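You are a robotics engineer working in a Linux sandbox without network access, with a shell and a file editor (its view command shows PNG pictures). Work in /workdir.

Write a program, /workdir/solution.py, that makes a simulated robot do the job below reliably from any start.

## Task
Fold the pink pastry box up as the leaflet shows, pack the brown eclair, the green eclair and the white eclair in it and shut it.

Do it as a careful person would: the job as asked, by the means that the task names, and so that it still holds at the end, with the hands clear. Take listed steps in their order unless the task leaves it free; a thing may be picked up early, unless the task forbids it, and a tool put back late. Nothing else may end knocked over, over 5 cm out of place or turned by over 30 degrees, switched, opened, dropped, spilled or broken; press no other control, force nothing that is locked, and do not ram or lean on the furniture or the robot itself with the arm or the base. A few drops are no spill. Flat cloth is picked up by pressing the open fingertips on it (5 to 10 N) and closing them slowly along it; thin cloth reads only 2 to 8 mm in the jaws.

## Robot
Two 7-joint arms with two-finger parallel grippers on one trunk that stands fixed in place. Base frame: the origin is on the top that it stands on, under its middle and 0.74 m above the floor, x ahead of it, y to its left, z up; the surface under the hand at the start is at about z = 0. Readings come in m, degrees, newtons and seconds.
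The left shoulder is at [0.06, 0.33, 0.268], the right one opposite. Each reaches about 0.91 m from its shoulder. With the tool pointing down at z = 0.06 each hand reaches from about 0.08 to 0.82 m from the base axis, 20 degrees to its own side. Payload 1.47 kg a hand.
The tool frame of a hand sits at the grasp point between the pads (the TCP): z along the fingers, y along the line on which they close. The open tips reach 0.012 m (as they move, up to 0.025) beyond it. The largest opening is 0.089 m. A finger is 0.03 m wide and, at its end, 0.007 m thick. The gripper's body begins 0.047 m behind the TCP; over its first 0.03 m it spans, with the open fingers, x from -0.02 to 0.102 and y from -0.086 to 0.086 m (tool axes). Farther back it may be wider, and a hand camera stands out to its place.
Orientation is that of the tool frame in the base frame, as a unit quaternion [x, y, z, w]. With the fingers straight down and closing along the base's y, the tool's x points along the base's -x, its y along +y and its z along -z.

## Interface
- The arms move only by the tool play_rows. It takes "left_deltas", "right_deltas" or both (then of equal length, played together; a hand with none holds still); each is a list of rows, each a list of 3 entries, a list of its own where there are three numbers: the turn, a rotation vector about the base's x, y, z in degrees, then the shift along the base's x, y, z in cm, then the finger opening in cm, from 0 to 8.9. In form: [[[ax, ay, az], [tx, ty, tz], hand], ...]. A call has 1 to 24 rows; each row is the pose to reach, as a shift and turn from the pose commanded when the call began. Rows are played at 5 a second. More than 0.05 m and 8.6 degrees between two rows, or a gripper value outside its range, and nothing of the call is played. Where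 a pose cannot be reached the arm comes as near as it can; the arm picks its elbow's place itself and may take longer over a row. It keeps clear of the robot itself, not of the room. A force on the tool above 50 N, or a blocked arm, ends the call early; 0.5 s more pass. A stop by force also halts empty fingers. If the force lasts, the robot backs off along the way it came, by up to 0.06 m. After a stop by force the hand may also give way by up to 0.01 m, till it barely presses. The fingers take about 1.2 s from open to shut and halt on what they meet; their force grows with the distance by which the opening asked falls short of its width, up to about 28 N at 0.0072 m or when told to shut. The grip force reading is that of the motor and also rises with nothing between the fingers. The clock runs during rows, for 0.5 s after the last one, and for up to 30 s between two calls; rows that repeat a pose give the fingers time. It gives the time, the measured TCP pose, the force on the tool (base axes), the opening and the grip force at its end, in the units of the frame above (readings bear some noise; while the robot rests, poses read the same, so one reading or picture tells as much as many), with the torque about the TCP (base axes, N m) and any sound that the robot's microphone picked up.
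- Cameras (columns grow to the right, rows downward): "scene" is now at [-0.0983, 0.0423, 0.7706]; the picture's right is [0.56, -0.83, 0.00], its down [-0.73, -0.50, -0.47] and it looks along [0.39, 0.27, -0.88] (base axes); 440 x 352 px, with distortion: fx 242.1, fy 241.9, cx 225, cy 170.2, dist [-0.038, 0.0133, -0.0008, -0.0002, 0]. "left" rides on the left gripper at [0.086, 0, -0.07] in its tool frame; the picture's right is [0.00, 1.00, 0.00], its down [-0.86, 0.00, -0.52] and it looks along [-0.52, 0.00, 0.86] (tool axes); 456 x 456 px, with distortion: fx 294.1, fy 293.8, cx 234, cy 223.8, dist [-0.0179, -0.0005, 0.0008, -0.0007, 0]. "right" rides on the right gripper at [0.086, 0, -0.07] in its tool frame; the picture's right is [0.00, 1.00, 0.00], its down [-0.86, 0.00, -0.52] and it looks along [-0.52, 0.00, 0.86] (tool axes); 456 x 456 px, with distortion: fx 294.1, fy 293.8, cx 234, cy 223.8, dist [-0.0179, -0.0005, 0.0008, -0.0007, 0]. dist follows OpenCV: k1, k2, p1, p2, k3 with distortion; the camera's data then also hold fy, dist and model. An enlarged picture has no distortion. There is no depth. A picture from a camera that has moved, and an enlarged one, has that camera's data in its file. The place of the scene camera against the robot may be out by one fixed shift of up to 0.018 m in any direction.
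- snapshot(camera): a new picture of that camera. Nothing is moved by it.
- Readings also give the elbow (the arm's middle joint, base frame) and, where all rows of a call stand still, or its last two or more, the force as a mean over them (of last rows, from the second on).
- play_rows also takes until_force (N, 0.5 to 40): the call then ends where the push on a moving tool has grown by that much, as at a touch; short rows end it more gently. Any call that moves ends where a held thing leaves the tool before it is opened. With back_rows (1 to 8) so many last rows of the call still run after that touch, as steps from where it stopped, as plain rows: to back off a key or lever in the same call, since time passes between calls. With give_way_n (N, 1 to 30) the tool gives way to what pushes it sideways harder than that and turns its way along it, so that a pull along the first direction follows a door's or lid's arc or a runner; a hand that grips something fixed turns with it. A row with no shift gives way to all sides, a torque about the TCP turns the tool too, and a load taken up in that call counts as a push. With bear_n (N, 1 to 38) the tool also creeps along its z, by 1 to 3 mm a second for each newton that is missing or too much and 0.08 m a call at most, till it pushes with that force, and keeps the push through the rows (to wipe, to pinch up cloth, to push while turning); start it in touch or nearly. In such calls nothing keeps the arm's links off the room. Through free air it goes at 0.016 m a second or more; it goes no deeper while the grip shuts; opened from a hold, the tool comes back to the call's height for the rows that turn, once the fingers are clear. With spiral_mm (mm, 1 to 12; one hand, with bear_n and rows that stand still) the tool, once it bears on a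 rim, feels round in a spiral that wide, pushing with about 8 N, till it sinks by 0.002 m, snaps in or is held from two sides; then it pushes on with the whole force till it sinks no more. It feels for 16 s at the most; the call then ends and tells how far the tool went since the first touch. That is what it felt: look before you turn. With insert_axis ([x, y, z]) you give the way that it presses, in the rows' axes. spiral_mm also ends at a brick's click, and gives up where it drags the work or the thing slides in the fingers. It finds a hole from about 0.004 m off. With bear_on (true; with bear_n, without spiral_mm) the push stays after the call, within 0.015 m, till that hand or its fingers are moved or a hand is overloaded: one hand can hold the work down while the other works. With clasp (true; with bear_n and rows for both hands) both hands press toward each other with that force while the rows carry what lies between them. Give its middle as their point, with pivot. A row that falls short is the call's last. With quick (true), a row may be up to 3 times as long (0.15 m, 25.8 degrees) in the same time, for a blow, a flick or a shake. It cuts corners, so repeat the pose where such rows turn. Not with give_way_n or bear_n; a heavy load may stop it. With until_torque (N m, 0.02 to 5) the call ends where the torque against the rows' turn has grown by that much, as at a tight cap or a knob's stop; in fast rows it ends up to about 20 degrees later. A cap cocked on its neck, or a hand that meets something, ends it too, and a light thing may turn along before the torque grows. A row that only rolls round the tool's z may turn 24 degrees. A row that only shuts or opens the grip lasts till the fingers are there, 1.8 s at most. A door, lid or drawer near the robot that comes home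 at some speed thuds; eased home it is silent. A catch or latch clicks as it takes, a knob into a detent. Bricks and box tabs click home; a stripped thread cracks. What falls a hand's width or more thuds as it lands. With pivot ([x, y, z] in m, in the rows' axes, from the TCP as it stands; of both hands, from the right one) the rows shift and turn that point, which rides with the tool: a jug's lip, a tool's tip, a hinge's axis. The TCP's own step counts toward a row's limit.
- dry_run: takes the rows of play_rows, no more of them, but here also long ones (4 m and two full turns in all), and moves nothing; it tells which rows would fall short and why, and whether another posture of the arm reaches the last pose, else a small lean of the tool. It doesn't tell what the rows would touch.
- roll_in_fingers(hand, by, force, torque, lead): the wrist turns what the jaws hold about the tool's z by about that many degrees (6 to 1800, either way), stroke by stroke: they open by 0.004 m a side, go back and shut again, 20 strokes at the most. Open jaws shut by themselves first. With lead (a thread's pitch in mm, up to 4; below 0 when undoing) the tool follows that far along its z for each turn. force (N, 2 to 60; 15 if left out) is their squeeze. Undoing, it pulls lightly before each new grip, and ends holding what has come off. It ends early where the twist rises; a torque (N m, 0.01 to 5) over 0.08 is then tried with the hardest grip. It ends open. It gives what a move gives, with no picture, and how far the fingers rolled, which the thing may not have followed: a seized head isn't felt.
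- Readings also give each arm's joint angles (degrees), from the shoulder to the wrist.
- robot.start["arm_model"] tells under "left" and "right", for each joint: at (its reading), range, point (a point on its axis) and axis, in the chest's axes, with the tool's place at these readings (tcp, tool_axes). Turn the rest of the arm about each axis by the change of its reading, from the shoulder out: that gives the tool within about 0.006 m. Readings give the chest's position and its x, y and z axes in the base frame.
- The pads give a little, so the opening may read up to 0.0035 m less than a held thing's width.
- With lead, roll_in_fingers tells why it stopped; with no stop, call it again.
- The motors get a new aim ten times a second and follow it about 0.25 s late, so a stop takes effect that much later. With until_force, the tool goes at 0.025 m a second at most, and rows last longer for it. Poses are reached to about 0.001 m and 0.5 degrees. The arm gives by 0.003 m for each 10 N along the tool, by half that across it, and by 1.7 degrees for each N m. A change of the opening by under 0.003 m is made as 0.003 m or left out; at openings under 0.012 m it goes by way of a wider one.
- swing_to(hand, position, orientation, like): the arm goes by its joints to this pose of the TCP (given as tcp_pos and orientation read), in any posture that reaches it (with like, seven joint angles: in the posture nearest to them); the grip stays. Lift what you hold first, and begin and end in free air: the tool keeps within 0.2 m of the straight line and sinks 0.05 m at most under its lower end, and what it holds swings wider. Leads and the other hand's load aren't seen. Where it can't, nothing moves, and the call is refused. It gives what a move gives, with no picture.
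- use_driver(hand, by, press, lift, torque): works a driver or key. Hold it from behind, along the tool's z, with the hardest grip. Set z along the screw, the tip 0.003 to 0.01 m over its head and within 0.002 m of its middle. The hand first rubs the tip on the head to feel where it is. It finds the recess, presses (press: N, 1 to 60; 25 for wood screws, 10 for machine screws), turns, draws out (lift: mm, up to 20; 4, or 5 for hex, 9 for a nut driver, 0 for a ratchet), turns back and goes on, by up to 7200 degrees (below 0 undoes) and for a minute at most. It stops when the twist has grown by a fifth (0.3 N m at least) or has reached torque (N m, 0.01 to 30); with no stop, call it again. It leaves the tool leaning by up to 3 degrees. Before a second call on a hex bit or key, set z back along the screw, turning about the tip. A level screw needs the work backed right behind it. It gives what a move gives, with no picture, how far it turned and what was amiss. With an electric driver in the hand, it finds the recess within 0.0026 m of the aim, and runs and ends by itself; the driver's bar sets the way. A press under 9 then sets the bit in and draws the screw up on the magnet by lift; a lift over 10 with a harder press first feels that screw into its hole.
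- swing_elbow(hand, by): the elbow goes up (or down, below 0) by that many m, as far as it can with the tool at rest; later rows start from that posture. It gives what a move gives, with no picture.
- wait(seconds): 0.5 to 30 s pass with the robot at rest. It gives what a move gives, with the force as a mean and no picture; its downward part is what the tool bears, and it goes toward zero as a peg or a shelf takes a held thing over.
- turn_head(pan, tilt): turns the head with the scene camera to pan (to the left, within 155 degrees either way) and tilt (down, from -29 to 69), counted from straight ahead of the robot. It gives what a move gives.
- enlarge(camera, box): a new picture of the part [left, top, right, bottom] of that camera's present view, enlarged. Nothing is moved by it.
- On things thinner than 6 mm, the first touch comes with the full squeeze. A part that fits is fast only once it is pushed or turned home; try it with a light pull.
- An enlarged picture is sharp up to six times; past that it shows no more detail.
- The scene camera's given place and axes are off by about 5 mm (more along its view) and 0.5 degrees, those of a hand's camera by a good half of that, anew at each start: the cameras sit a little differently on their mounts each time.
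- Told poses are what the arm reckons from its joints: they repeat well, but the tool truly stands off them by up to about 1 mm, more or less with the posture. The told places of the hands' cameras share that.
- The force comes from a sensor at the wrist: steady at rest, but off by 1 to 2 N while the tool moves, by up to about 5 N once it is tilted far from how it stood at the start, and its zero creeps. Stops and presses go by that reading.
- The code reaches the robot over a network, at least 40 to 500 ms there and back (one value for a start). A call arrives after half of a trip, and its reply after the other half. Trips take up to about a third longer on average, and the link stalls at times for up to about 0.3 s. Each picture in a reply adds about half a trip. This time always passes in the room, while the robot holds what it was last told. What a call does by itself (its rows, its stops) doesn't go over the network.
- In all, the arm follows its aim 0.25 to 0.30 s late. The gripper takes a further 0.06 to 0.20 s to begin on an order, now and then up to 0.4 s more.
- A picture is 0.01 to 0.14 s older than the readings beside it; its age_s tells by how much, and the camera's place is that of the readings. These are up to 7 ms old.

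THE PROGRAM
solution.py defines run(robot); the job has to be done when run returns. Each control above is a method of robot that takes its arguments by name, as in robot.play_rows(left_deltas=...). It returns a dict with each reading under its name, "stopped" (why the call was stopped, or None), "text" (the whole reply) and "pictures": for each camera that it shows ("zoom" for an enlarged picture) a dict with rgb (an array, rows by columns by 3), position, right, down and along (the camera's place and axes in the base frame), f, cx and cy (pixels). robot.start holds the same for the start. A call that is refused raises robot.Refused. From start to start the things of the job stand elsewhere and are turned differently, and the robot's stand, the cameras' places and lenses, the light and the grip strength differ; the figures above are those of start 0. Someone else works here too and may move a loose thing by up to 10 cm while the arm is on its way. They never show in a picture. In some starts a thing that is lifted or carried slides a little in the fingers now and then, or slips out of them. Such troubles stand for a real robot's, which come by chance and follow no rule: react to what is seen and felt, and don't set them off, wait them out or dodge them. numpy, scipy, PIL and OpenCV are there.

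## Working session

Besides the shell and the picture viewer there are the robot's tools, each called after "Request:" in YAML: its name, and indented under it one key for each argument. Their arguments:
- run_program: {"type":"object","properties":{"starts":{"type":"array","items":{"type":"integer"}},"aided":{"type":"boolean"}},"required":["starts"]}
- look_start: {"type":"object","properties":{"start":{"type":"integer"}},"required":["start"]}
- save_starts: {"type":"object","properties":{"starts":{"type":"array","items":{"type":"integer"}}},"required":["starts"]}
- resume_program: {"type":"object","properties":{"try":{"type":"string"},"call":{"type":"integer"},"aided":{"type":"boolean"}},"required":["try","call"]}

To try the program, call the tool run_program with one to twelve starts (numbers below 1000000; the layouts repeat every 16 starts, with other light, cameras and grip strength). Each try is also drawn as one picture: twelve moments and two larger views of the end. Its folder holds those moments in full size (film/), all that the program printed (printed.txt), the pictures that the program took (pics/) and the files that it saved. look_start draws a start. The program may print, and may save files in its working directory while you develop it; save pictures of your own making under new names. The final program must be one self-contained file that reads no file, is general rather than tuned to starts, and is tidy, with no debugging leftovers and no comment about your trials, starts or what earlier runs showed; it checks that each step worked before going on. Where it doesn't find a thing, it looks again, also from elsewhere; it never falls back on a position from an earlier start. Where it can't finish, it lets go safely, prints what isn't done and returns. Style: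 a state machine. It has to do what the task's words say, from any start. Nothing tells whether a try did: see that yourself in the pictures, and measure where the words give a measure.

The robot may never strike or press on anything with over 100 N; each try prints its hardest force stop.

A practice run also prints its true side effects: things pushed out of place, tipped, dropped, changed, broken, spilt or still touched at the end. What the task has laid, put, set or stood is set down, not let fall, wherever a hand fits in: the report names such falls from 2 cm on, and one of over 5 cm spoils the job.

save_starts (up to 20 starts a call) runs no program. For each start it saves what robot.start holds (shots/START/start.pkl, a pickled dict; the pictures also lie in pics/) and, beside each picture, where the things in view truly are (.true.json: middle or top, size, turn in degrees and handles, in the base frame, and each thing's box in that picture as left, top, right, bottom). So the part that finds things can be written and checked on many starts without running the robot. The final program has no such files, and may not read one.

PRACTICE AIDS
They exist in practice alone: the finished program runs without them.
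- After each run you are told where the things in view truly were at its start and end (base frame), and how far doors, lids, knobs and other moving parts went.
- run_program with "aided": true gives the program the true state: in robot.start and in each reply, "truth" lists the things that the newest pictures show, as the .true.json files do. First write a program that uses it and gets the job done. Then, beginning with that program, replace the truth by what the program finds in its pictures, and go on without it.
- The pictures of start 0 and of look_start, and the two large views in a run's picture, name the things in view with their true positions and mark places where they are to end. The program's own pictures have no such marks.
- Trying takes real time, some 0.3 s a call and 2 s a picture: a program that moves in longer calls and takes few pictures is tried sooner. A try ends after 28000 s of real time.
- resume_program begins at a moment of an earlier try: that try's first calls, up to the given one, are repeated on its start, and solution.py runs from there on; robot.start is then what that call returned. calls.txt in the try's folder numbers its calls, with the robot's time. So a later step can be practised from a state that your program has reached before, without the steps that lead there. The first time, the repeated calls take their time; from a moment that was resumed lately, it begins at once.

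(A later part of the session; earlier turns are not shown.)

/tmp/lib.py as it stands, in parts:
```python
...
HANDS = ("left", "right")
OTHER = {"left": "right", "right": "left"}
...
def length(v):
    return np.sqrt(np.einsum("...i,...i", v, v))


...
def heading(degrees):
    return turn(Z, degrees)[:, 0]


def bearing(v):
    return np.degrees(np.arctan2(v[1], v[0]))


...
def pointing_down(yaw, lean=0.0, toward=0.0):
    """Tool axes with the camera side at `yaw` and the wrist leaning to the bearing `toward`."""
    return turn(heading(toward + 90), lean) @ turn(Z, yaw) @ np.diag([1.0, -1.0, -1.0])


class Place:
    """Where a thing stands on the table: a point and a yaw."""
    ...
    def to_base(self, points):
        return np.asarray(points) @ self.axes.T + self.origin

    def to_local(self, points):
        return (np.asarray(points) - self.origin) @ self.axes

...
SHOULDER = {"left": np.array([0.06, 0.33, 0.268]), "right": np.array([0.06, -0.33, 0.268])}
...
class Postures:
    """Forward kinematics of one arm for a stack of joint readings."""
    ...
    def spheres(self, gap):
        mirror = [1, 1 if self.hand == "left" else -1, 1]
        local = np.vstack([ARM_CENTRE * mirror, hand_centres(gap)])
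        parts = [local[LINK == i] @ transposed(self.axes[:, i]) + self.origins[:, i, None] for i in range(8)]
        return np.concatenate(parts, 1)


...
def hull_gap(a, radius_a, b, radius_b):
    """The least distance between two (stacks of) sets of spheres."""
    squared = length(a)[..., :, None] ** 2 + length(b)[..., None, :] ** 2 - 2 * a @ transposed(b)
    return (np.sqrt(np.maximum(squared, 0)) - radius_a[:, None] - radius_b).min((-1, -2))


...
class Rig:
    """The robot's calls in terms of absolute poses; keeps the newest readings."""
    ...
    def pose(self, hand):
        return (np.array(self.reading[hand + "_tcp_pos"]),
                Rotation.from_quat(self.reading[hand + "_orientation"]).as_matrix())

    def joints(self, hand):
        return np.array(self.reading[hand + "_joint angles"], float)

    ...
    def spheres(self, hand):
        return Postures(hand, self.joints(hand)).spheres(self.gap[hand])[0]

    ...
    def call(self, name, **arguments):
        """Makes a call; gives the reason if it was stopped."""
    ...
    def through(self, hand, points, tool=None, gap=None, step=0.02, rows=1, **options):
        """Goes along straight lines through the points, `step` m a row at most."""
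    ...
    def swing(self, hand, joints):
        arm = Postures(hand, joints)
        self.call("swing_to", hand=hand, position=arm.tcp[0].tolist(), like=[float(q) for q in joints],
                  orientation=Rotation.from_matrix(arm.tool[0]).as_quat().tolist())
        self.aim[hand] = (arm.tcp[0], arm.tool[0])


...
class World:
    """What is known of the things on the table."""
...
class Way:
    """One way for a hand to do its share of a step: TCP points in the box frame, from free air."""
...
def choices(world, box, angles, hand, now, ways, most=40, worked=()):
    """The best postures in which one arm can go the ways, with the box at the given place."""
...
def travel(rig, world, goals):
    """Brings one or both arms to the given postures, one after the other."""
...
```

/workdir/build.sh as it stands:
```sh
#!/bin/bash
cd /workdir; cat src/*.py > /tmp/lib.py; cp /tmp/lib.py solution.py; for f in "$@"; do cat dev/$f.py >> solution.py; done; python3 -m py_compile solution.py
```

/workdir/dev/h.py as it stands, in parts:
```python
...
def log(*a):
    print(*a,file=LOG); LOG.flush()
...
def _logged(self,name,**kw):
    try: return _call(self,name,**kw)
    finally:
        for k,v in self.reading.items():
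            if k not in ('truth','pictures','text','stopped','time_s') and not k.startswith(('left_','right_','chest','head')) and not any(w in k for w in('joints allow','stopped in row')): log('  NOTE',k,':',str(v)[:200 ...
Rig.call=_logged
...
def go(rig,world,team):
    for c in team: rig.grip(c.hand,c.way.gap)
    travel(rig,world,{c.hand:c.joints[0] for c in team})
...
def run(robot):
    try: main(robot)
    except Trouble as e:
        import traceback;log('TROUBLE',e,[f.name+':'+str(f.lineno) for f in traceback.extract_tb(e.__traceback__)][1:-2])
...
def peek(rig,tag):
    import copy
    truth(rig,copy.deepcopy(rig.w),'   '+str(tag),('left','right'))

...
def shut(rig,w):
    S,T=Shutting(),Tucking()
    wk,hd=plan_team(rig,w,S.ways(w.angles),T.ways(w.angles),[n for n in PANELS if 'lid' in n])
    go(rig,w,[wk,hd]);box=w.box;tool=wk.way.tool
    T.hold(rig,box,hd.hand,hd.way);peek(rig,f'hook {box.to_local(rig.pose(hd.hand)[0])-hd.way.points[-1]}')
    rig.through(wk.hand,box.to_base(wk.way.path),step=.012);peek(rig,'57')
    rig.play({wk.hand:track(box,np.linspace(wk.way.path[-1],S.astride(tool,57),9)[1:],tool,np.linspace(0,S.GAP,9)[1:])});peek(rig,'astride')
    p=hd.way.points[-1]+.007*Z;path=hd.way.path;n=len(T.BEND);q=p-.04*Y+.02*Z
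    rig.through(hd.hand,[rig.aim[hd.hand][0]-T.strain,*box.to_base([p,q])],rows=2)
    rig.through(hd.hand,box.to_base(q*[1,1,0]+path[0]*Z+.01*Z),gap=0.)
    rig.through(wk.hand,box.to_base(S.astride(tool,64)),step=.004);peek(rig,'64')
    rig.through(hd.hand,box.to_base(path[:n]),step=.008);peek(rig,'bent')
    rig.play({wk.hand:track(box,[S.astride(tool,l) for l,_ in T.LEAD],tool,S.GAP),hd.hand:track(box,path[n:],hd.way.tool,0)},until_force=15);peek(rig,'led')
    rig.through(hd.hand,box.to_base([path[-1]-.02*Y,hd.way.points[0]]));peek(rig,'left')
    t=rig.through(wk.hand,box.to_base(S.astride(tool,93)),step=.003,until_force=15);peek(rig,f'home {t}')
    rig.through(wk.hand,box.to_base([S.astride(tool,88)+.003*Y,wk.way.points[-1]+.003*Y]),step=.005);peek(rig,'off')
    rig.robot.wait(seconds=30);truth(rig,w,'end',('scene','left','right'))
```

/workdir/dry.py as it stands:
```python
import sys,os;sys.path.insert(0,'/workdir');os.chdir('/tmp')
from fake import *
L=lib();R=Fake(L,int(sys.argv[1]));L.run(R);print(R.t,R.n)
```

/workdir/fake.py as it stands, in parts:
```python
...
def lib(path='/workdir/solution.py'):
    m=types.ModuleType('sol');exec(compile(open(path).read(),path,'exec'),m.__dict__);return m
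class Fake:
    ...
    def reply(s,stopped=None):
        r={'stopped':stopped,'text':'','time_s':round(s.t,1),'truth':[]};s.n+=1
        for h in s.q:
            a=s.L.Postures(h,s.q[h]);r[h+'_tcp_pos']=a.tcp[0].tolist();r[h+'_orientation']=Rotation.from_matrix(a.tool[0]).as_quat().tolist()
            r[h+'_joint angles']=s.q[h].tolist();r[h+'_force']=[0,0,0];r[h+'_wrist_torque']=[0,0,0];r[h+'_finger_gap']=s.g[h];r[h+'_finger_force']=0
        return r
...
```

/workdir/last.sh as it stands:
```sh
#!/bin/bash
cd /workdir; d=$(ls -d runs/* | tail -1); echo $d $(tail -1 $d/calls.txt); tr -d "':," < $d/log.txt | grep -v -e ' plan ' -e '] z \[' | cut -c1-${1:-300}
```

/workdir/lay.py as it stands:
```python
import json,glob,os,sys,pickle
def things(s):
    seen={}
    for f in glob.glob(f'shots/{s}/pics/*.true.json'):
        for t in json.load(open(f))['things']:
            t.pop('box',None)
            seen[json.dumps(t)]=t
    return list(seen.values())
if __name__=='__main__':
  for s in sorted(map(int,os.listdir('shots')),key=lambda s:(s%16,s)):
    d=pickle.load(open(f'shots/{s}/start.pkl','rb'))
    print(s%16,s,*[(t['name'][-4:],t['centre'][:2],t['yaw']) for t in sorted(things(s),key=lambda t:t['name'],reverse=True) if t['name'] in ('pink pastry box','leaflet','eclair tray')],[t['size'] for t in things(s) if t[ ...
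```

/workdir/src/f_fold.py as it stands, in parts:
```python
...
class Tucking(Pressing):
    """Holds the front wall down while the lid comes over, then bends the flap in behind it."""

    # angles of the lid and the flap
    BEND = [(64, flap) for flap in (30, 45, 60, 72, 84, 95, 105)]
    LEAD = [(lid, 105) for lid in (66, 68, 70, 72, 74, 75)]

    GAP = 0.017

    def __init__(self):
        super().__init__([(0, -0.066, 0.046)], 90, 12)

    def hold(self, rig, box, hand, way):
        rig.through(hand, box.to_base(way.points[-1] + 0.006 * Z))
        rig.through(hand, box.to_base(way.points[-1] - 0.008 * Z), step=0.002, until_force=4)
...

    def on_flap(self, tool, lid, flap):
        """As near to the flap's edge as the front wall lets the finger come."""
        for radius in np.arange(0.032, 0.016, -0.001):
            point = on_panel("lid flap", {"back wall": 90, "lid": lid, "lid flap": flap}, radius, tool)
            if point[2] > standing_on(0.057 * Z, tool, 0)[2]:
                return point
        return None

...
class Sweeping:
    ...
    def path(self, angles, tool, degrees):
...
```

```bash
cd /workdir; python3 - <<'E'
s=open('src/f_fold.py').read()
s=s.replace('''    # angles of the lid and the flap
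    BEND = [(64, flap) for flap in (30, 45, 60, 72, 84, 95, 105)]
    LEAD = [(lid, 105) for lid in (66, 68, 70, 72, 74, 75)]
''','''    # angles of the lid and the flap, and where on the flap the finger bears
    BEND = [(64, 30, 0.034), (64, 45, 0.034), (64, 60, 0.033), (64, 74, 0.031), (64, 88, 0.029), (64, 102, 0.027),
            (64, 116, 0.026)]
    LEAD = [(lid, 118, 0.026) for lid in (66, 68, 70, 72, 74, 75)]
''').replace("def on_flap(self, tool, lid, flap):","def on_flap(self, tool, lid, flap, wanted):").replace("np.arange(0.032, 0.016, -0.001)","np.arange(wanted, 0.016, -0.001)")
open('src/f_fold.py','w').write(s)
s=open('dev/h.py').read()
s=s.replace("    rig.through(hd.hand,box.to_base(path[:n]),step=.008);peek(rig,'bent')","    for k in range(n):\n        rig.through(hd.hand,box.to_base(path[k]),step=.008)\n        if k>1: peek(rig,'bent')").replace("for l,_ in T.LEAD","for l,_,_ in T.LEAD").replace("rig.robot.wait(seconds=30);","")
open('dev/h.py','w').write(s)
E
./build.sh h t3 && python3 dry.py 1; grep -e plan -e TROU /tmp/log.txt | tail -4| cut -c1-200
```

```text
50.117993197722626 61
  plan left 10 51 2.06
  plan right 0 0 inf
```

Request:
resume_program:
  try: "052_start1"
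  call: 389
  aided: true

```text
start 1: the program ran to its end; ended at 739 s after 60 calls; force stops 0; side effects: none; picture: runs/054_start1/film.png
truly, at the start (base frame, m): pink pastry box middle [0.204, -0.129, 0.002], turned -20.0 degrees; eclair middle [0.161, -0.476, 0.017], turned -180.0 degrees; pink pastry box inside top [0.205, -0.128, 0.003], turned -20.0 degrees; eclair middle [0.095, -0.48, 0.017], turned -177.0 degrees; eclair middle [0.029, -0.484, 0.017], turned -174.0 degrees; pink pastry box right back ear middle [0.332, -0.075, 0.002], turned to 0.0 degrees (shut 90.0, open 0.0); pink pastry box right lid wing middle [0.354, 0.016, 0.002], turned to 0.0 degrees (shut 90.0, open 0.0); pink pastry box right side middle [0.301, -0.164, 0.002], turned to -0.0 degrees (shut 90.0, open 0.0); pink pastry box lid middle [0.267, 0.044, 0.002], turned to 0.0 degrees (shut 90.0, open 0.0); pink pastry box back wall middle [0.236, -0.04, 0.002], turned to -0.0 degrees (shut 90.0, open 0.0); pink pastry box lid flap middle [0.296, 0.124, 0.002], turned to 0.0 degrees (shut 90.0, open 0.0); pink pastry box right front ear middle [0.268, -0.253, 0.002], turned to -0.0 degrees (shut 90.0, open 0.0); eclair tray middle [0.095, -0.48, 0.005], turned -177.0 degrees; pink pastry box left lid wing middle [0.182, 0.078, 0.002], turned to 0.0 degrees (shut 90.0, open 0.0); pink pastry box front wall middle [0.172, -0.219, 0.002], turned to -0.0 degrees (shut 90.0, open 0.0); pink pastry box left back ear middle [0.14, -0.006, 0.002], turned to 0.0 degrees (shut 90.0, open 0.0)
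truly, at the end (base frame, m): pink pastry box middle [0.272, -0.023, 0.002], turned 2.0 degrees; pink pastry box lid middle [0.271, -0.016, 0.051], turned to 93.7 degrees (shut 90.0, open 0.0); pink pastry box back wall middle [0.269, 0.047, 0.027], turned to 87.6 degrees (shut 90.0, open 0.0); pink pastry box right back ear middle [0.318, 0.044, 0.027], turned to 89.8 degrees (shut 90.0, open 0.0); pink pastry box left back ear middle [0.221, 0.042, 0.027], turned to 89.8 degrees (shut 90.0, open 0.0); pink pastry box wall top middle [0.273, -0.089, 0.053], turned to 76.9 degrees (shut 90.0, open 0.0); pink pastry box right lid wing middle [0.344, -0.016, 0.032], turned to 87.9 degrees (shut 90.0, open 0.0); pink pastry box left lid wing middle [0.199, -0.02, 0.032], turned to 87.9 degrees (shut 90.0, open 0.0); pink pastry box front wall middle [0.274, -0.092, 0.027], turned to 89.6 degrees (shut 90.0, open 0.0); pink pastry box inner wall middle [0.273, -0.085, 0.029], turned to 102.1 degrees (shut 90.0, open 0.0); pink pastry box right side middle [0.348, -0.021, 0.027], turned to 89.5 degrees (shut 90.0, open 0.0); pink pastry box left side middle [0.195, -0.025, 0.027], turned to 89.5 degrees (shut 90.0, open 0.0); pink pastry box lid flap middle [0.273, -0.08, 0.029], turned to 86.1 degrees (shut 90.0, open 0.0); pink pastry box right front ear middle [0.321, -0.087, 0.027], turned to 89.6 degrees (shut 90.0, open 0.0); eclair tray middle [0.095, -0.48, 0.005], turned -177.0 degrees; leaflet middle [-0.13, -0.284, 0.133], turned 89.0 degrees
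truly, parts that move: pink pastry box right back ear turns from 90 (shut) to 0 (open) degrees: 0 at the start, 0 to 90 on the way, 89.8 at the end; pink pastry box right lid wing turns from 90 (shut) to 0 (open) degrees: 0 at the start, 0 to 87.9 on the way, 87.9 at the end; pink pastry box right side turns from 90 (shut) to 0 (open) degrees: -0 at the start, -0 to 89.5 on the way, 89.5 at the end; pink pastry box lid turns from 90 (shut) to 0 (open) degrees: 0 at the start, 0 to 93.7 on the way, 93.7 at the end; pink pastry box back wall turns from 90 (shut) to 0 (open) degrees: -0 at the start, -0 to 90.5 on the way, 87.6 at the end; pink pastry box lid flap turns from 90 (shut) to 0 (open) degrees: 0 at the start, 0 to 101.4 on the way, 86.1 at the end; pink pastry box right front ear turns from 90 (shut) to 0 (open) degrees: -0 at the start, -0 to 89.9 on the way, 89.6 at the end; pink pastry box left lid wing turns from 90 (shut) to 0 (open) degrees: 0 at the start, 0 to 87.9 on the way, 87.9 at the end
```

```bash
cd /workdir && ./last.sh | tail -11
```

```text
   64 t 713.0 272 -26 1.8 {l 62} FL -1 0 1 FR -1 1 1
   bent t 717.6 272 -26 1.8 {bw 89 l 64 lf 63} FL -2 1 -1 FR -1 -1 2
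   bent t 719.2 272 -25 1.7 {bw 87 l 67 lf 71} FL -1 1 0 FR 0 -1 2
   bent t 721.1 272 -24 1.7 {bw 85 l 73 lf 74} FL -2 1 -1 FR -1 0 2
   bent t 722.7 272 -24 1.8 {lf 87} FL -1 2 -1 FR 0 -2 2
   bent t 724.3 272 -23 1.9 {l 71 lf 101} FL -1 3 -1 FR -1 -3 2
   led t 727.0 272 -22 1.9 {l 78} FL -1 4 4 FR -1 -2 1
   left t 730.5 272 -24 1.8 {lf 94} FL -1 1 0 FR -1 0 1
   home False t 733.5 272 -23 1.7 {bw 88 l 94 lf 86 ls 90 llw 88 rs 90} FL -1 -2 2 FR -1 1 1
   off t 737.5 271 -23 1.7 {} FL -1 0 -1 FR -1 1 1
end t 737.5 271 -23 1.7 {} FL -1 0 -1 FR -1 1 1
```

```bash
cd /workdir && cat > dev/s1.py <<'E'
def main(robot):
    rig=Rig(robot);w=World();rig.w=w;t0=time.time();out={'start':robot.start['pictures'],'head':[],'hand':[],'ecl':[]};T={}
    def note(r):
        for t in r.get('truth',[]): T[t['name']+(str(t['centre']) if t['name']=='eclair' else '')]=t
    def snap(c):
        r=robot.snapshot(camera=c);note(r);return dict(r['pictures'][c],camera=c,joints={h:rig.joints(h) for h in HANDS},gap=dict(rig.gap),pose={h:rig.pose(h) for h in HANDS})
    note(robot.start);out['joints']={h:rig.joints(h) for h in HANDS}
    for h in HANDS:
        q=rig.joints(h);rig.swing(h,np.array([q[0],-20,0,85,0,115,q[6]]))
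    for h in HANDS:
        q=rig.joints(h)
        for j in np.linspace(q,[0,-20,0,85,0,115,np.clip(q[6],-90,90)],int(abs(q[0])/45)+2)[1:]: rig.swing(h,j)
    log('parked',time.time()-t0,rig.reading['time_s'],rig.pose('left')[0])
    for pan in (-140,-70,0,70,140):
        rig.call('turn_head',pan=pan,tilt=69);log(list(rig.reading.get('pictures',{})));out['head'].append(snap('scene'))
    out['parked']=[snap(h) for h in HANDS]
    log('swept',time.time()-t0,rig.reading['time_s'])
    P=lambda n:Place(*T[n]['centre'][:2],T[n]['yaw'])
    try:
        w.box,w.leaflet,w.tray=P('pink pastry box'),P('leaflet'),P('eclair tray')
        w.wall_distance=lambda p:np.minimum(np.minimum(.72-p[...,1],p[...,1]+(.6 if w.tray.origin[1]>-.3 else .72)),(.75-p[...,0]+p[...,1])*.707 if w.leaflet.origin[0]>0 else 1)
        mid=w.box.to_base([0,.05,0]);rig.call('turn_head',pan=float(bearing(mid-[-.14,0,0])),tilt=69);p=snap('scene')
        d=mid-np.array(p['position']);u=p['cx']+p['f']*(d@p['right'])/(d@p['along']);v=p['cy']+p['f']*(d@p['down'])/(d@p['along'])
        r=robot.enlarge(camera='scene',box=[int(u-95),int(v-95),int(u+95),int(v+95)]);out['zoom']=dict(p,**r['pictures']['zoom']);out['zoomkeys']=list(r['pictures']['zoom']);out['head'].append(p)
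        def look(h,target,z,yaws):
            ways=[Way([w.box.to_local(target)+heading(y)*(.6*z-.044+b)+Z*z],pointing_down(y),.089,abs(b)*8) for y in yaws for b in (0,-.04,.04)]
            c=choices(w,w.box,w.angles,h,rig.joints(h),ways)
            if not c: log('no view',h,z);return None,0
            go(rig,w,c[:1]);return snap(h),bearing(c[0].way.tool[:,0])
        for h in HANDS:
            park=rig.joints(h);p,y=look(h,mid,.27,range(0,360,30));out['hand'].append(p)
            for z,d in ((.11,120),(.17,240)): out['hand'].append(look(h,mid,z,[y+d+k for k in (-20,0,20)])[0])
            if (w.tray.origin[1]>0)==(h=='left'): out['ecl'].append(look(h,w.tray.origin,.13,range(0,360,30))[0])
            travel(rig,w,{h:park})
    finally:
        out['truth']=T;pickle.dump(out,open('survey.pkl','wb'));log('end',time.time()-t0,rig.reading['time_s'],t0%10000)
E
./build.sh h s1; cat > /tmp/q.py <<'E'
import sys,os;sys.path.insert(0,'/workdir')
from fake import *
from lay import things
for s in (0,1,2,3,4,5,6,7,8,25,10,11,12,13,14,31):
    os.chdir('/workdir');T=things(s);os.chdir('/tmp')
    L=lib();R=Fake(L,s);R.start['truth']=T
    def snap(**k):
        r=R.reply();r['pictures']=dict(R.start['pictures'],zoom=R.start['pictures']['scene']);return r
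    R.snapshot=R.enlarge=snap
    q=dict(R.q);g=[]
    for h in L.HANDS:
        J=np.linspace(q[h],[q[h][0],-20,0,85,0,115,q[h][6]],10);a=L.Postures(h,J)
        g+=[L.hull_gap(a.spheres(.089),L.RADIUS,L.Postures(L.OTHER[h],q[L.OTHER[h]]).spheres(.089)[0],L.RADIUS).min().round(2),a.tcp[0].round(2),L.length((a.tcp-L.SHOULDER[h])[:,:2])[[0,5,9]].round(2)];q[h]=J[-1]
    try: L.run(R)
    except KeyError as e: print(e)
    print(s,*g,round(R.t),[l for l in open('/tmp/log.txt') if 'no view' in l or 'TROU' in l])
E
python3 /tmp/q.py
```

```text
0 0.28 [0.38 0.55 0.34] [0.39 0.35 0.3 ] 0.28 [0.46 0.03 0.28] [0.54 0.43 0.3 ] 51 ['TROUBLE no free way for the arms []\n']
'leaflet'
1 0.25 [ 0.46 -0.07  0.25] [0.56 0.44 0.3 ] 0.34 [ 0.07 -0.73  0.31] [0.4  0.37 0.3 ] 9 []
2 0.33 [0.37 0.52 0.34] [0.37 0.34 0.3 ] 0.33 [0.53 0.03 0.24] [0.6  0.46 0.3 ] 45 ['TROUBLE no free way for the arms []\n']
'leaflet'
3 0.22 [ 0.39 -0.06  0.31] [0.51 0.41 0.3 ] 0.32 [ 0.07 -0.73  0.29] [0.4  0.37 0.3 ] 9 []
4 0.21 [0.07 0.73 0.27] [0.4  0.37 0.3 ] 0.21 [0.39 0.06 0.34] [0.51 0.41 0.3 ] 50 ['TROUBLE no free way for the arms []\n']
'leaflet'
5 0.29 [ 0.46 -0.02  0.32] [0.53 0.42 0.3 ] 0.39 [ 0.07 -0.73  0.31] [0.4  0.36 0.3 ] 9 []
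6 0.22 [0.36 0.53 0.31] [0.36 0.35 0.3 ] 0.22 [0.39 0.03 0.29] [0.49 0.41 0.3 ] 54 ['TROUBLE no free way for the arms []\n']
'leaflet'
7 0.18 [0.43 0.17 0.28] [0.4  0.37 0.3 ] 0.05 [ 0.42 -0.19  0.26] [0.39 0.36 0.3 ] 9 []
8 0.27 [0.44 0.46 0.24] [0.41 0.38 0.3 ] 0.27 [0.46 0.04 0.34] [0.54 0.42 0.3 ] 39 ["TROUBLE no free way for the arms ['main:1147', 'look:1145']\n"]
'eclair tray'
25 0.28 [0.07 0.73 0.33] [0.4  0.36 0.3 ] 0.28 [0.46 0.02 0.29] [0.53 0.43 0.3 ] 9 []
10 0.2 [0.07 0.73 0.34] [0.4  0.36 0.3 ] 0.2 [0.39 0.07 0.32] [0.52 0.41 0.3 ] 54 ['TROUBLE no free way for the arms []\n']
11 0.28 [0.39 0.51 0.31] [0.37 0.35 0.3 ] 0.28 [0.46 0.03 0.29] [0.54 0.43 0.3 ] 31 ["TROUBLE no free way for the arms ['main:1147', 'look:1145']\n"]
'leaflet'
12 0.24 [ 0.45 -0.09  0.28] [0.57 0.44 0.3 ] 0.36 [ 0.07 -0.73  0.23] [0.4  0.38 0.3 ] 9 []
'eclair tray'
13 0.2 [0.19 0.71 0.32] [0.4  0.36 0.3 ] 0.2 [0.39 0.05 0.27] [0.5  0.42 0.3 ] 9 []
14 0.21 [0.34 0.41 0.34] [0.29 0.3  0.3 ] 0.21 [0.39 0.04 0.28] [0.5  0.41 0.3 ] 42 ["TROUBLE no free way for the arms ['main:1148', 'look:1145']\n"]
31 0.21 [0.39 0.43 0.28] [0.35 0.34 0.3 ] 0.22 [0.39 0.04 0.29] [0.49 0.41 0.3 ] 42 ['TROUBLE no free way for the arms []\n']
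```

```bash
cd /workdir && cat > /tmp/q2.py <<'E'
import sys,os;sys.path.insert(0,'/workdir');os.chdir('/tmp')
from fake import *
L=lib()
for q in ([0,-20,0,85,0,115],[0,-20,0,95,0,105],[0,-25,0,105,0,100],[0,-25,0,120,0,85]):
  for j7 in (0,90,170):
    a=L.Postures('left',np.array(q+[j7],float));s=a.spheres(.089);R=L.RADIUS;K=L.LINK
    print(q,j7,a.tcp[0].round(2),a.tool[0,:,0].round(1),L.hull_gap(s[:,(K==3)|(K==4)],R[(K==3)|(K==4)],s[:,K==7],R[K==7]).round(3),L.hull_gap(s[:,4:],R[4:],L.POST,L.POST_RADIUS).round(3))
E
python3 /tmp/q2.py | head -6; python3 - <<'E'
import re
s=open('/workdir/dev/h.py').read().replace("[1:-2])","[1:])");open('/workdir/dev/h.py','w').write(s)
E
cat /tmp/log.txt | tail -3
```

```text
[0, -20, 0, 85, 0, 115] 0 [0.36 0.33 0.53] [1. 0. 0.] [0.1] [0.173]
[0, -20, 0, 85, 0, 115] 90 [0.36 0.33 0.53] [-0.  1. -0.] [0.11] [0.173]
[0, -20, 0, 85, 0, 115] 170 [0.36 0.33 0.53] [-1.   0.2 -0. ] [0.08] [0.173]
[0, -20, 0, 95, 0, 105] 0 [0.4  0.33 0.48] [ 1.  0. -0.] [0.118] [0.173]
[0, -20, 0, 95, 0, 105] 90 [0.4  0.33 0.48] [-0.  1.  0.] [0.125] [0.173]
[0, -20, 0, 95, 0, 105] 170 [0.4  0.33 0.48] [-1.   0.2  0. ] [0.1] [0.173]
```

```bash
cd /workdir && sed -i 's/-20,0,85,0,115/-25,0,75,0,130/g; s/np.linspace(q,\[0,/np.linspace(q,[15,/; s/if w.leaflet.origin\[0\]>0 else/if w.leaflet.origin[0]>0 and w.leaflet.origin[1]<.2 else/' dev/s1.py /tmp/q.py && sed -i 's/print(s,\*g,/print(s,g[0],g[3],/' /tmp/q.py && ./build.sh h s1 && python3 /tmp/q.py | grep -v "^'"
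```

```text
0 0.28 0.28 47 []
1 0.25 0.35 10 []
2 0.33 0.33 54 []
3 0.22 0.33 10 []
4 0.2 0.2 57 []
5 0.29 0.38 10 []
6 0.22 0.22 55 []
7 0.18 0.14 10 []
8 0.27 0.27 40 ["TROUBLE no free way for the arms ['main:1147', 'look:1145', 'go:1038', 'travel:601']\n"]
25 0.27 0.27 10 []
10 0.19 0.19 61 []
11 0.28 0.28 49 []
12 0.24 0.37 10 []
13 0.2 0.2 10 []
14 0.21 0.21 44 ["TROUBLE no free way for the arms ['main:1148', 'look:1145', 'go:1038', 'travel:601']\n"]
31 0.21 0.21 49 []
```

```bash
cd /workdir && python3 - <<'E'
s=open('dev/s1.py').read()
s=s.replace('''            if not c: log('no view',h,z);return None,0
            go(rig,w,c[:1]);return snap(h),bearing(c[0].way.tool[:,0])
''','''            for k in c[:6:2]:
                try: go(rig,w,[k]);return snap(h),bearing(k.way.tool[:,0])
                except Trouble as e:
                    log('trouble',e)
                    if 'no free' not in str(e): raise
            log('no view',h,z);return None,0
''')
open('dev/s1.py','w').write(s)
E
./build.sh h s1
```

```text
(no output)
```

Request:
run_program:
  starts: [0,1,4,7]
  aided: true

```text
start 0: the program ran to its end; ended at 67 s after 47 calls; force stops 0; side effects: none; picture: runs/055_start0/film.png
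truly, at the start (base frame, m): pink pastry box middle [0.124, 0.187, 0.002], turned 143.0 degrees; eclair middle [0.293, 0.477, 0.017], turned 42.0 degrees; pink pastry box inside top [0.123, 0.186, 0.003], turned 143.0 degrees; eclair middle [0.34, 0.524, 0.017], turned 45.0 degrees; eclair middle [0.387, 0.57, 0.017], turned 48.0 degrees; leaflet middle [0.281, 0.016, 0.133], turned -132.0 degrees; eclair tray middle [0.34, 0.524, 0.005], turned 45.0 degrees; pink pastry box left front ear middle [0.262, 0.202, 0.002], turned to -0.0 degrees (shut 90.0, open 0.0); pink pastry box left side middle [0.206, 0.126, 0.002], turned to -0.0 degrees (shut 90.0, open 0.0); door lever middle [0.442, 0.953, 0.281], turned to -0.0 degrees (shut 0.0, open 40.0); pink pastry box left back ear middle [0.15, 0.051, 0.002], turned to 0.0 degrees (shut 90.0, open 0.0); pink pastry box inner wall middle [0.215, 0.309, 0.002], turned to 0.0 degrees (shut 90.0, open 0.0)
truly, at the end (base frame, m): pink pastry box middle [0.124, 0.187, 0.002], turned 143.0 degrees; eclair middle [0.293, 0.477, 0.017], turned 42.0 degrees; pink pastry box inside top [0.123, 0.186, 0.003], turned 143.0 degrees; eclair middle [0.34, 0.524, 0.017], turned 45.0 degrees; eclair middle [0.387, 0.57, 0.017], turned 48.0 degrees
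truly, parts that move: pink pastry box left front ear turns from 90 (shut) to 0 (open) degrees: -0 at the start, -0 to -0 on the way, -0 at the end; pink pastry box left side turns from 90 (shut) to 0 (open) degrees: -0 at the start, -0 to -0 on the way, -0 at the end; door lever turns from 0 (shut) to 40 (open) degrees: -0 at the start, -0 to -0 on the way, -0 at the end; pink pastry box left back ear turns from 90 (shut) to 0 (open) degrees: 0 at the start, 0 to 0 on the way, 0 at the end; pink pastry box inner wall turns from 90 (shut) to 0 (open) degrees: 0 at the start, 0 to 0 on the way, 0 at the end; pink pastry box front wall turns from 90 (shut) to 0 (open) degrees: -0 at the start, -0 to -0 on the way, -0 at the end; pink pastry box back wall turns from 90 (shut) to 0 (open) degrees: -0 at the start, -0 to -0 on the way, -0 at the end; pink pastry box wall top turns from 90 (shut) to 0 (open) degrees: -0 at the start, -0 to -0 on the way, -0 at the end

start 1: the program crashed; ended at 23 s after 17 calls; force stops 0; side effects: none; picture: runs/055_start1/film.png
truly, at the start (base frame, m): pink pastry box middle [0.204, -0.129, 0.002], turned -20.0 degrees; eclair middle [0.161, -0.476, 0.017], turned -180.0 degrees; pink pastry box inside top [0.205, -0.128, 0.003], turned -20.0 degrees; eclair middle [0.095, -0.48, 0.017], turned -177.0 degrees; eclair middle [0.029, -0.484, 0.017], turned -174.0 degrees; pink pastry box right back ear middle [0.332, -0.075, 0.002], turned to 0.0 degrees (shut 90.0, open 0.0); pink pastry box right lid wing middle [0.354, 0.016, 0.002], turned to 0.0 degrees (shut 90.0, open 0.0); pink pastry box right side middle [0.301, -0.164, 0.002], turned to -0.0 degrees (shut 90.0, open 0.0); pink pastry box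 lid middle [0.267, 0.044, 0.002], turned to 0.0 degrees (shut 90.0, open 0.0); pink pastry box back wall middle [0.236, -0.04, 0.002], turned to -0.0 degrees (shut 90.0, open 0.0); pink pastry box lid flap middle [0.296, 0.124, 0.002], turned to 0.0 degrees (shut 90.0, open 0.0); pink pastry box right front ear middle [0.268, -0.253, 0.002], turned to -0.0 degrees (shut 90.0, open 0.0); eclair tray middle [0.095, -0.48, 0.005], turned -177.0 degrees; pink pastry box left lid wing middle [0.182, 0.078, 0.002], turned to 0.0 degrees (shut 90.0, open 0.0); pink pastry box front wall middle [0.172, -0.219, 0.002], turned to -0.0 degrees (shut 90.0, open 0.0); pink pastry box left back ear middle [0.14, -0.006, 0.002], turned to 0.0 degrees (shut 90.0, open 0.0)
truly, at the end (base frame, m): pink pastry box middle [0.204, -0.129, 0.002], turned -20.0 degrees; eclair middle [0.161, -0.476, 0.017], turned -180.0 degrees; pink pastry box inside top [0.205, -0.128, 0.003], turned -20.0 degrees; eclair middle [0.095, -0.48, 0.017], turned -177.0 degrees; eclair middle [0.029, -0.484, 0.017], turned -174.0 degrees
truly, parts that move: pink pastry box right back ear turns from 90 (shut) to 0 (open) degrees: 0 at the start, 0 to 0 on the way, 0 at the end; pink pastry box right lid wing turns from 90 (shut) to 0 (open) degrees: 0 at the start, 0 to 0 on the way, 0 at the end; pink pastry box right side turns from 90 (shut) to 0 (open) degrees: -0 at the start, -0 to -0 on the way, -0 at the end; pink pastry box lid turns from 90 (shut) to 0 (open) degrees: 0 at the start, 0 to 0 on the way, 0 at the end; pink pastry box back wall turns from 90 (shut) to 0 (open) degrees: -0 at the start, -0 to -0 on the way, -0 at the end; pink pastry box lid flap turns from 90 (shut) to 0 (open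) degrees: 0 at the start, 0 to 0 on the way, 0 at the end; pink pastry box right front ear turns from 90 (shut) to 0 (open) degrees: -0 at the start, -0 to -0 on the way, -0 at the end; pink pastry box left lid wing turns from 90 (shut) to 0 (open) degrees: 0 at the start, 0 to 0 on the way, 0 at the end
Traceback (most recent call last):
  File "solution.py", line 1067, in run
    try: main(robot)
         ~~~~^^^^^^^
  File "solution.py", line 1136, in main
    w.box,w.leaflet,w.tray=P('pink pastry box'),P('leaflet'),P('eclair tray')
                                                ~^^^^^^^^^^^
  File "solution.py", line 1134, in <lambda>
    P=lambda n:Place(*T[n]['centre'][:2],T[n]['yaw'])
                      ~^^^
KeyError: 'leaflet'

start 4: the program ran to its end; ended at 68 s after 41 calls; force stops 0; side effects: none; picture: runs/055_start4/film.png
truly, at the start (base frame, m): pink pastry box middle [0.137, 0.196, 0.002], turned 179.0 degrees; eclair middle [0.2, 0.502, 0.017], turned 139.0 degrees; pink pastry box inside top [0.136, 0.195, 0.003], turned 179.0 degrees; eclair middle [0.148, 0.542, 0.017], turned 142.0 degrees; eclair middle [0.096, 0.583, 0.017], turned 145.0 degrees; door lever middle [-0.161, 0.886, 0.281], turned to -0.0 degrees (shut 0.0, open 40.0); leaflet middle [0.426, 0.26, 0.133], turned -93.0 degrees; eclair tray middle [0.148, 0.542, 0.005], turned 142.0 degrees; pink pastry box left back ear middle [0.237, 0.1, 0.002], turned to 0.0 degrees (shut 90.0, open 0.0); pink pastry box left lid wing middle [0.224, 0.007, 0.002], turned to 0.0 degrees (shut 90.0, open 0.0); pink pastry box left side middle [0.239, 0.194, 0.002], turned to -0.0 degrees (shut 90.0, open 0.0); pink pastry box back wall middle [0.135,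 0.101, 0.002], turned to -0.0 degrees (shut 90.0, open 0.0); pink pastry box lid middle [0.133, 0.012, 0.002], turned to 0.0 degrees (shut 90.0, open 0.0); pink pastry box left front ear middle [0.24, 0.289, 0.002], turned to -0.0 degrees (shut 90.0, open 0.0); pink pastry box lid flap middle [0.131, -0.073, 0.002], turned to 0.0 degrees (shut 90.0, open 0.0)
truly, at the end (base frame, m): pink pastry box middle [0.137, 0.196, 0.002], turned 179.0 degrees; eclair middle [0.2, 0.502, 0.017], turned 139.0 degrees; pink pastry box inside top [0.136, 0.195, 0.003], turned 179.0 degrees; eclair middle [0.148, 0.542, 0.017], turned 142.0 degrees; eclair middle [0.096, 0.583, 0.017], turned 145.0 degrees; pink pastry box right back ear middle [0.033, 0.104, 0.002], turned to 0.0 degrees (shut 90.0, open 0.0); pink pastry box right lid wing middle [0.042, 0.011, 0.002], turned to 0.0 degrees (shut 90.0, open 0.0); pink pastry box back wall middle [0.135, 0.101, 0.002], turned to -0.0 degrees (shut 90.0, open 0.0); pink pastry box lid middle [0.133, 0.012, 0.002], turned to 0.0 degrees (shut 90.0, open 0.0); pink pastry box right side middle [0.034, 0.198, 0.002], turned to -0.0 degrees (shut 90.0, open 0.0); pink pastry box lid flap middle [0.131, -0.073, 0.002], turned to 0.0 degrees (shut 90.0, open 0.0); leaflet middle [0.426, 0.26, 0.133], turned -93.0 degrees; pink pastry box left lid wing middle [0.224, 0.007, 0.002], turned to 0.0 degrees (shut 90.0, open 0.0); pink pastry box left back ear middle [0.237, 0.1, 0.002], turned to 0.0 degrees (shut 90.0, open 0.0); pink pastry box right front ear middle [0.036, 0.293, 0.002], turned to -0.0 degrees (shut 90.0, open 0.0); pink pastry box left side middle [0.239, 0.194, 0.002], turned to -0.0 degrees (shut 90.0, open 0.0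)
truly, parts that move: door lever turns from 0 (shut) to 40 (open) degrees: -0 at the start, -0 to -0 on the way, -0 at the end; pink pastry box left back ear turns from 90 (shut) to 0 (open) degrees: 0 at the start, 0 to 0 on the way, 0 at the end; pink pastry box left lid wing turns from 90 (shut) to 0 (open) degrees: 0 at the start, 0 to 0 on the way, 0 at the end; pink pastry box left side turns from 90 (shut) to 0 (open) degrees: -0 at the start, -0 to -0 on the way, -0 at the end; pink pastry box back wall turns from 90 (shut) to 0 (open) degrees: -0 at the start, -0 to -0 on the way, -0 at the end; pink pastry box lid turns from 90 (shut) to 0 (open) degrees: 0 at the start, 0 to 0 on the way, 0 at the end; pink pastry box left front ear turns from 90 (shut) to 0 (open) degrees: -0 at the start, -0 to -0 on the way, -0 at the end; pink pastry box lid flap turns from 90 (shut) to 0 (open) degrees: 0 at the start, 0 to 0 on the way, 0 at the end

start 7: the program crashed; ended at 29 s after 17 calls; force stops 0; side effects: none; picture: runs/055_start7/film.png
truly, at the start (base frame, m): pink pastry box middle [0.076, 0.149, 0.002], turned 16.0 degrees; eclair middle [0.058, -0.185, 0.017], turned 12.0 degrees; pink pastry box inside top [0.076, 0.151, 0.003], turned 16.0 degrees; eclair middle [0.121, -0.168, 0.017], turned 15.0 degrees; eclair middle [0.185, -0.151, 0.017], turned 18.0 degrees; pink pastry box right front ear middle [0.201, 0.086, 0.002], turned to -0.0 degrees (shut 90.0, open 0.0); pink pastry box right side middle [0.175, 0.177, 0.002], turned to -0.0 degrees (shut 90.0, open 0.0); eclair tray middle [0.121, -0.168, 0.005], turned 15.0 degrees; door lever middle [0.361, -0.586, 0.281], turned to -0.0 degrees (shut 0.0,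 open 40.0); pink pastry box right back ear middle [0.148, 0.268, 0.002], turned to 0.0 degrees (shut 90.0, open 0.0); pink pastry box inner wall middle [0.119, 0.003, 0.002], turned to 0.0 degrees (shut 90.0, open 0.0); pink pastry box front wall middle [0.103, 0.058, 0.002], turned to -0.0 degrees (shut 90.0, open 0.0); pink pastry box wall top middle [0.111, 0.03, 0.002], turned to -0.0 degrees (shut 90.0, open 0.0)
truly, at the end (base frame, m): pink pastry box middle [0.076, 0.149, 0.002], turned 16.0 degrees; eclair middle [0.058, -0.185, 0.017], turned 12.0 degrees; pink pastry box inside top [0.076, 0.151, 0.003], turned 16.0 degrees; eclair middle [0.121, -0.168, 0.017], turned 15.0 degrees; eclair middle [0.185, -0.151, 0.017], turned 18.0 degrees; door lever middle [0.361, -0.586, 0.281], turned to -0.0 degrees (shut 0.0, open 40.0)
truly, parts that move: pink pastry box right front ear turns from 90 (shut) to 0 (open) degrees: -0 at the start, -0 to -0 on the way, -0 at the end; pink pastry box right side turns from 90 (shut) to 0 (open) degrees: -0 at the start, -0 to -0 on the way, -0 at the end; door lever turns from 0 (shut) to 40 (open) degrees: -0 at the start, -0 to -0 on the way, -0 at the end; pink pastry box right back ear turns from 90 (shut) to 0 (open) degrees: 0 at the start, 0 to 0 on the way, 0 at the end; pink pastry box inner wall turns from 90 (shut) to 0 (open) degrees: 0 at the start, 0 to 0 on the way, 0 at the end; pink pastry box front wall turns from 90 (shut) to 0 (open) degrees: -0 at the start, -0 to -0 on the way, -0 at the end; pink pastry box wall top turns from 90 (shut) to 0 (open) degrees: -0 at the start, -0 to -0 on the way, -0 at the end
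Traceback (most recent call last):
  File "solution.py", line 1067, in run
    try: main(robot)
         ~~~~^^^^^^^
  File "solution.py", line 1136, in main
    w.box,w.leaflet,w.tray=P('pink pastry box'),P('leaflet'),P('eclair tray')
                                                ~^^^^^^^^^^^
  File "solution.py", line 1134, in <lambda>
    P=lambda n:Place(*T[n]['centre'][:2],T[n]['yaw'])
                      ~^^^
KeyError: 'leaflet'
```

```bash
cd /workdir; for d in $(ls -d runs/* | tail -4); do echo $d $(grep -v '^\[' $d/log.txt | tr '\n' ' '); done; sed -n 2p $d/log.txt
```

```text
runs/055_start0 parked 5.9479992389678955 7.7 [0.265 0.2747 0.5884] swept 23.235894918441772 20.1 end 58.37400245666504 66.5 8866.871239900589
runs/055_start1 parked 7.563411474227905 9.8 [0.2652 0.2749 0.5882] swept 21.92000961303711 21.5 end 21.924026489257812 21.5 8871.677931308746
runs/055_start4 parked 8.414424657821655 11.6 [0.2649 0.2752 0.5881] swept 27.633298635482788 26.4 trouble swing_to was refused: it found no way there; nothing moved end 57.40357828140259 67.0 8868.571719169617 TROUBLE swing_to was refused: it found no way there; nothing moved ['main:1151', 'look:1145', 'go:1038', 'travel:599', 'swing:380', '_logged:992', 'call:328']
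runs/055_start7 parked 8.195298910140991 10.7 [0.2649 0.275 0.588 ] swept 26.313875198364258 26.3 end 26.31725811958313 26.3 8871.85461807251
[]
```

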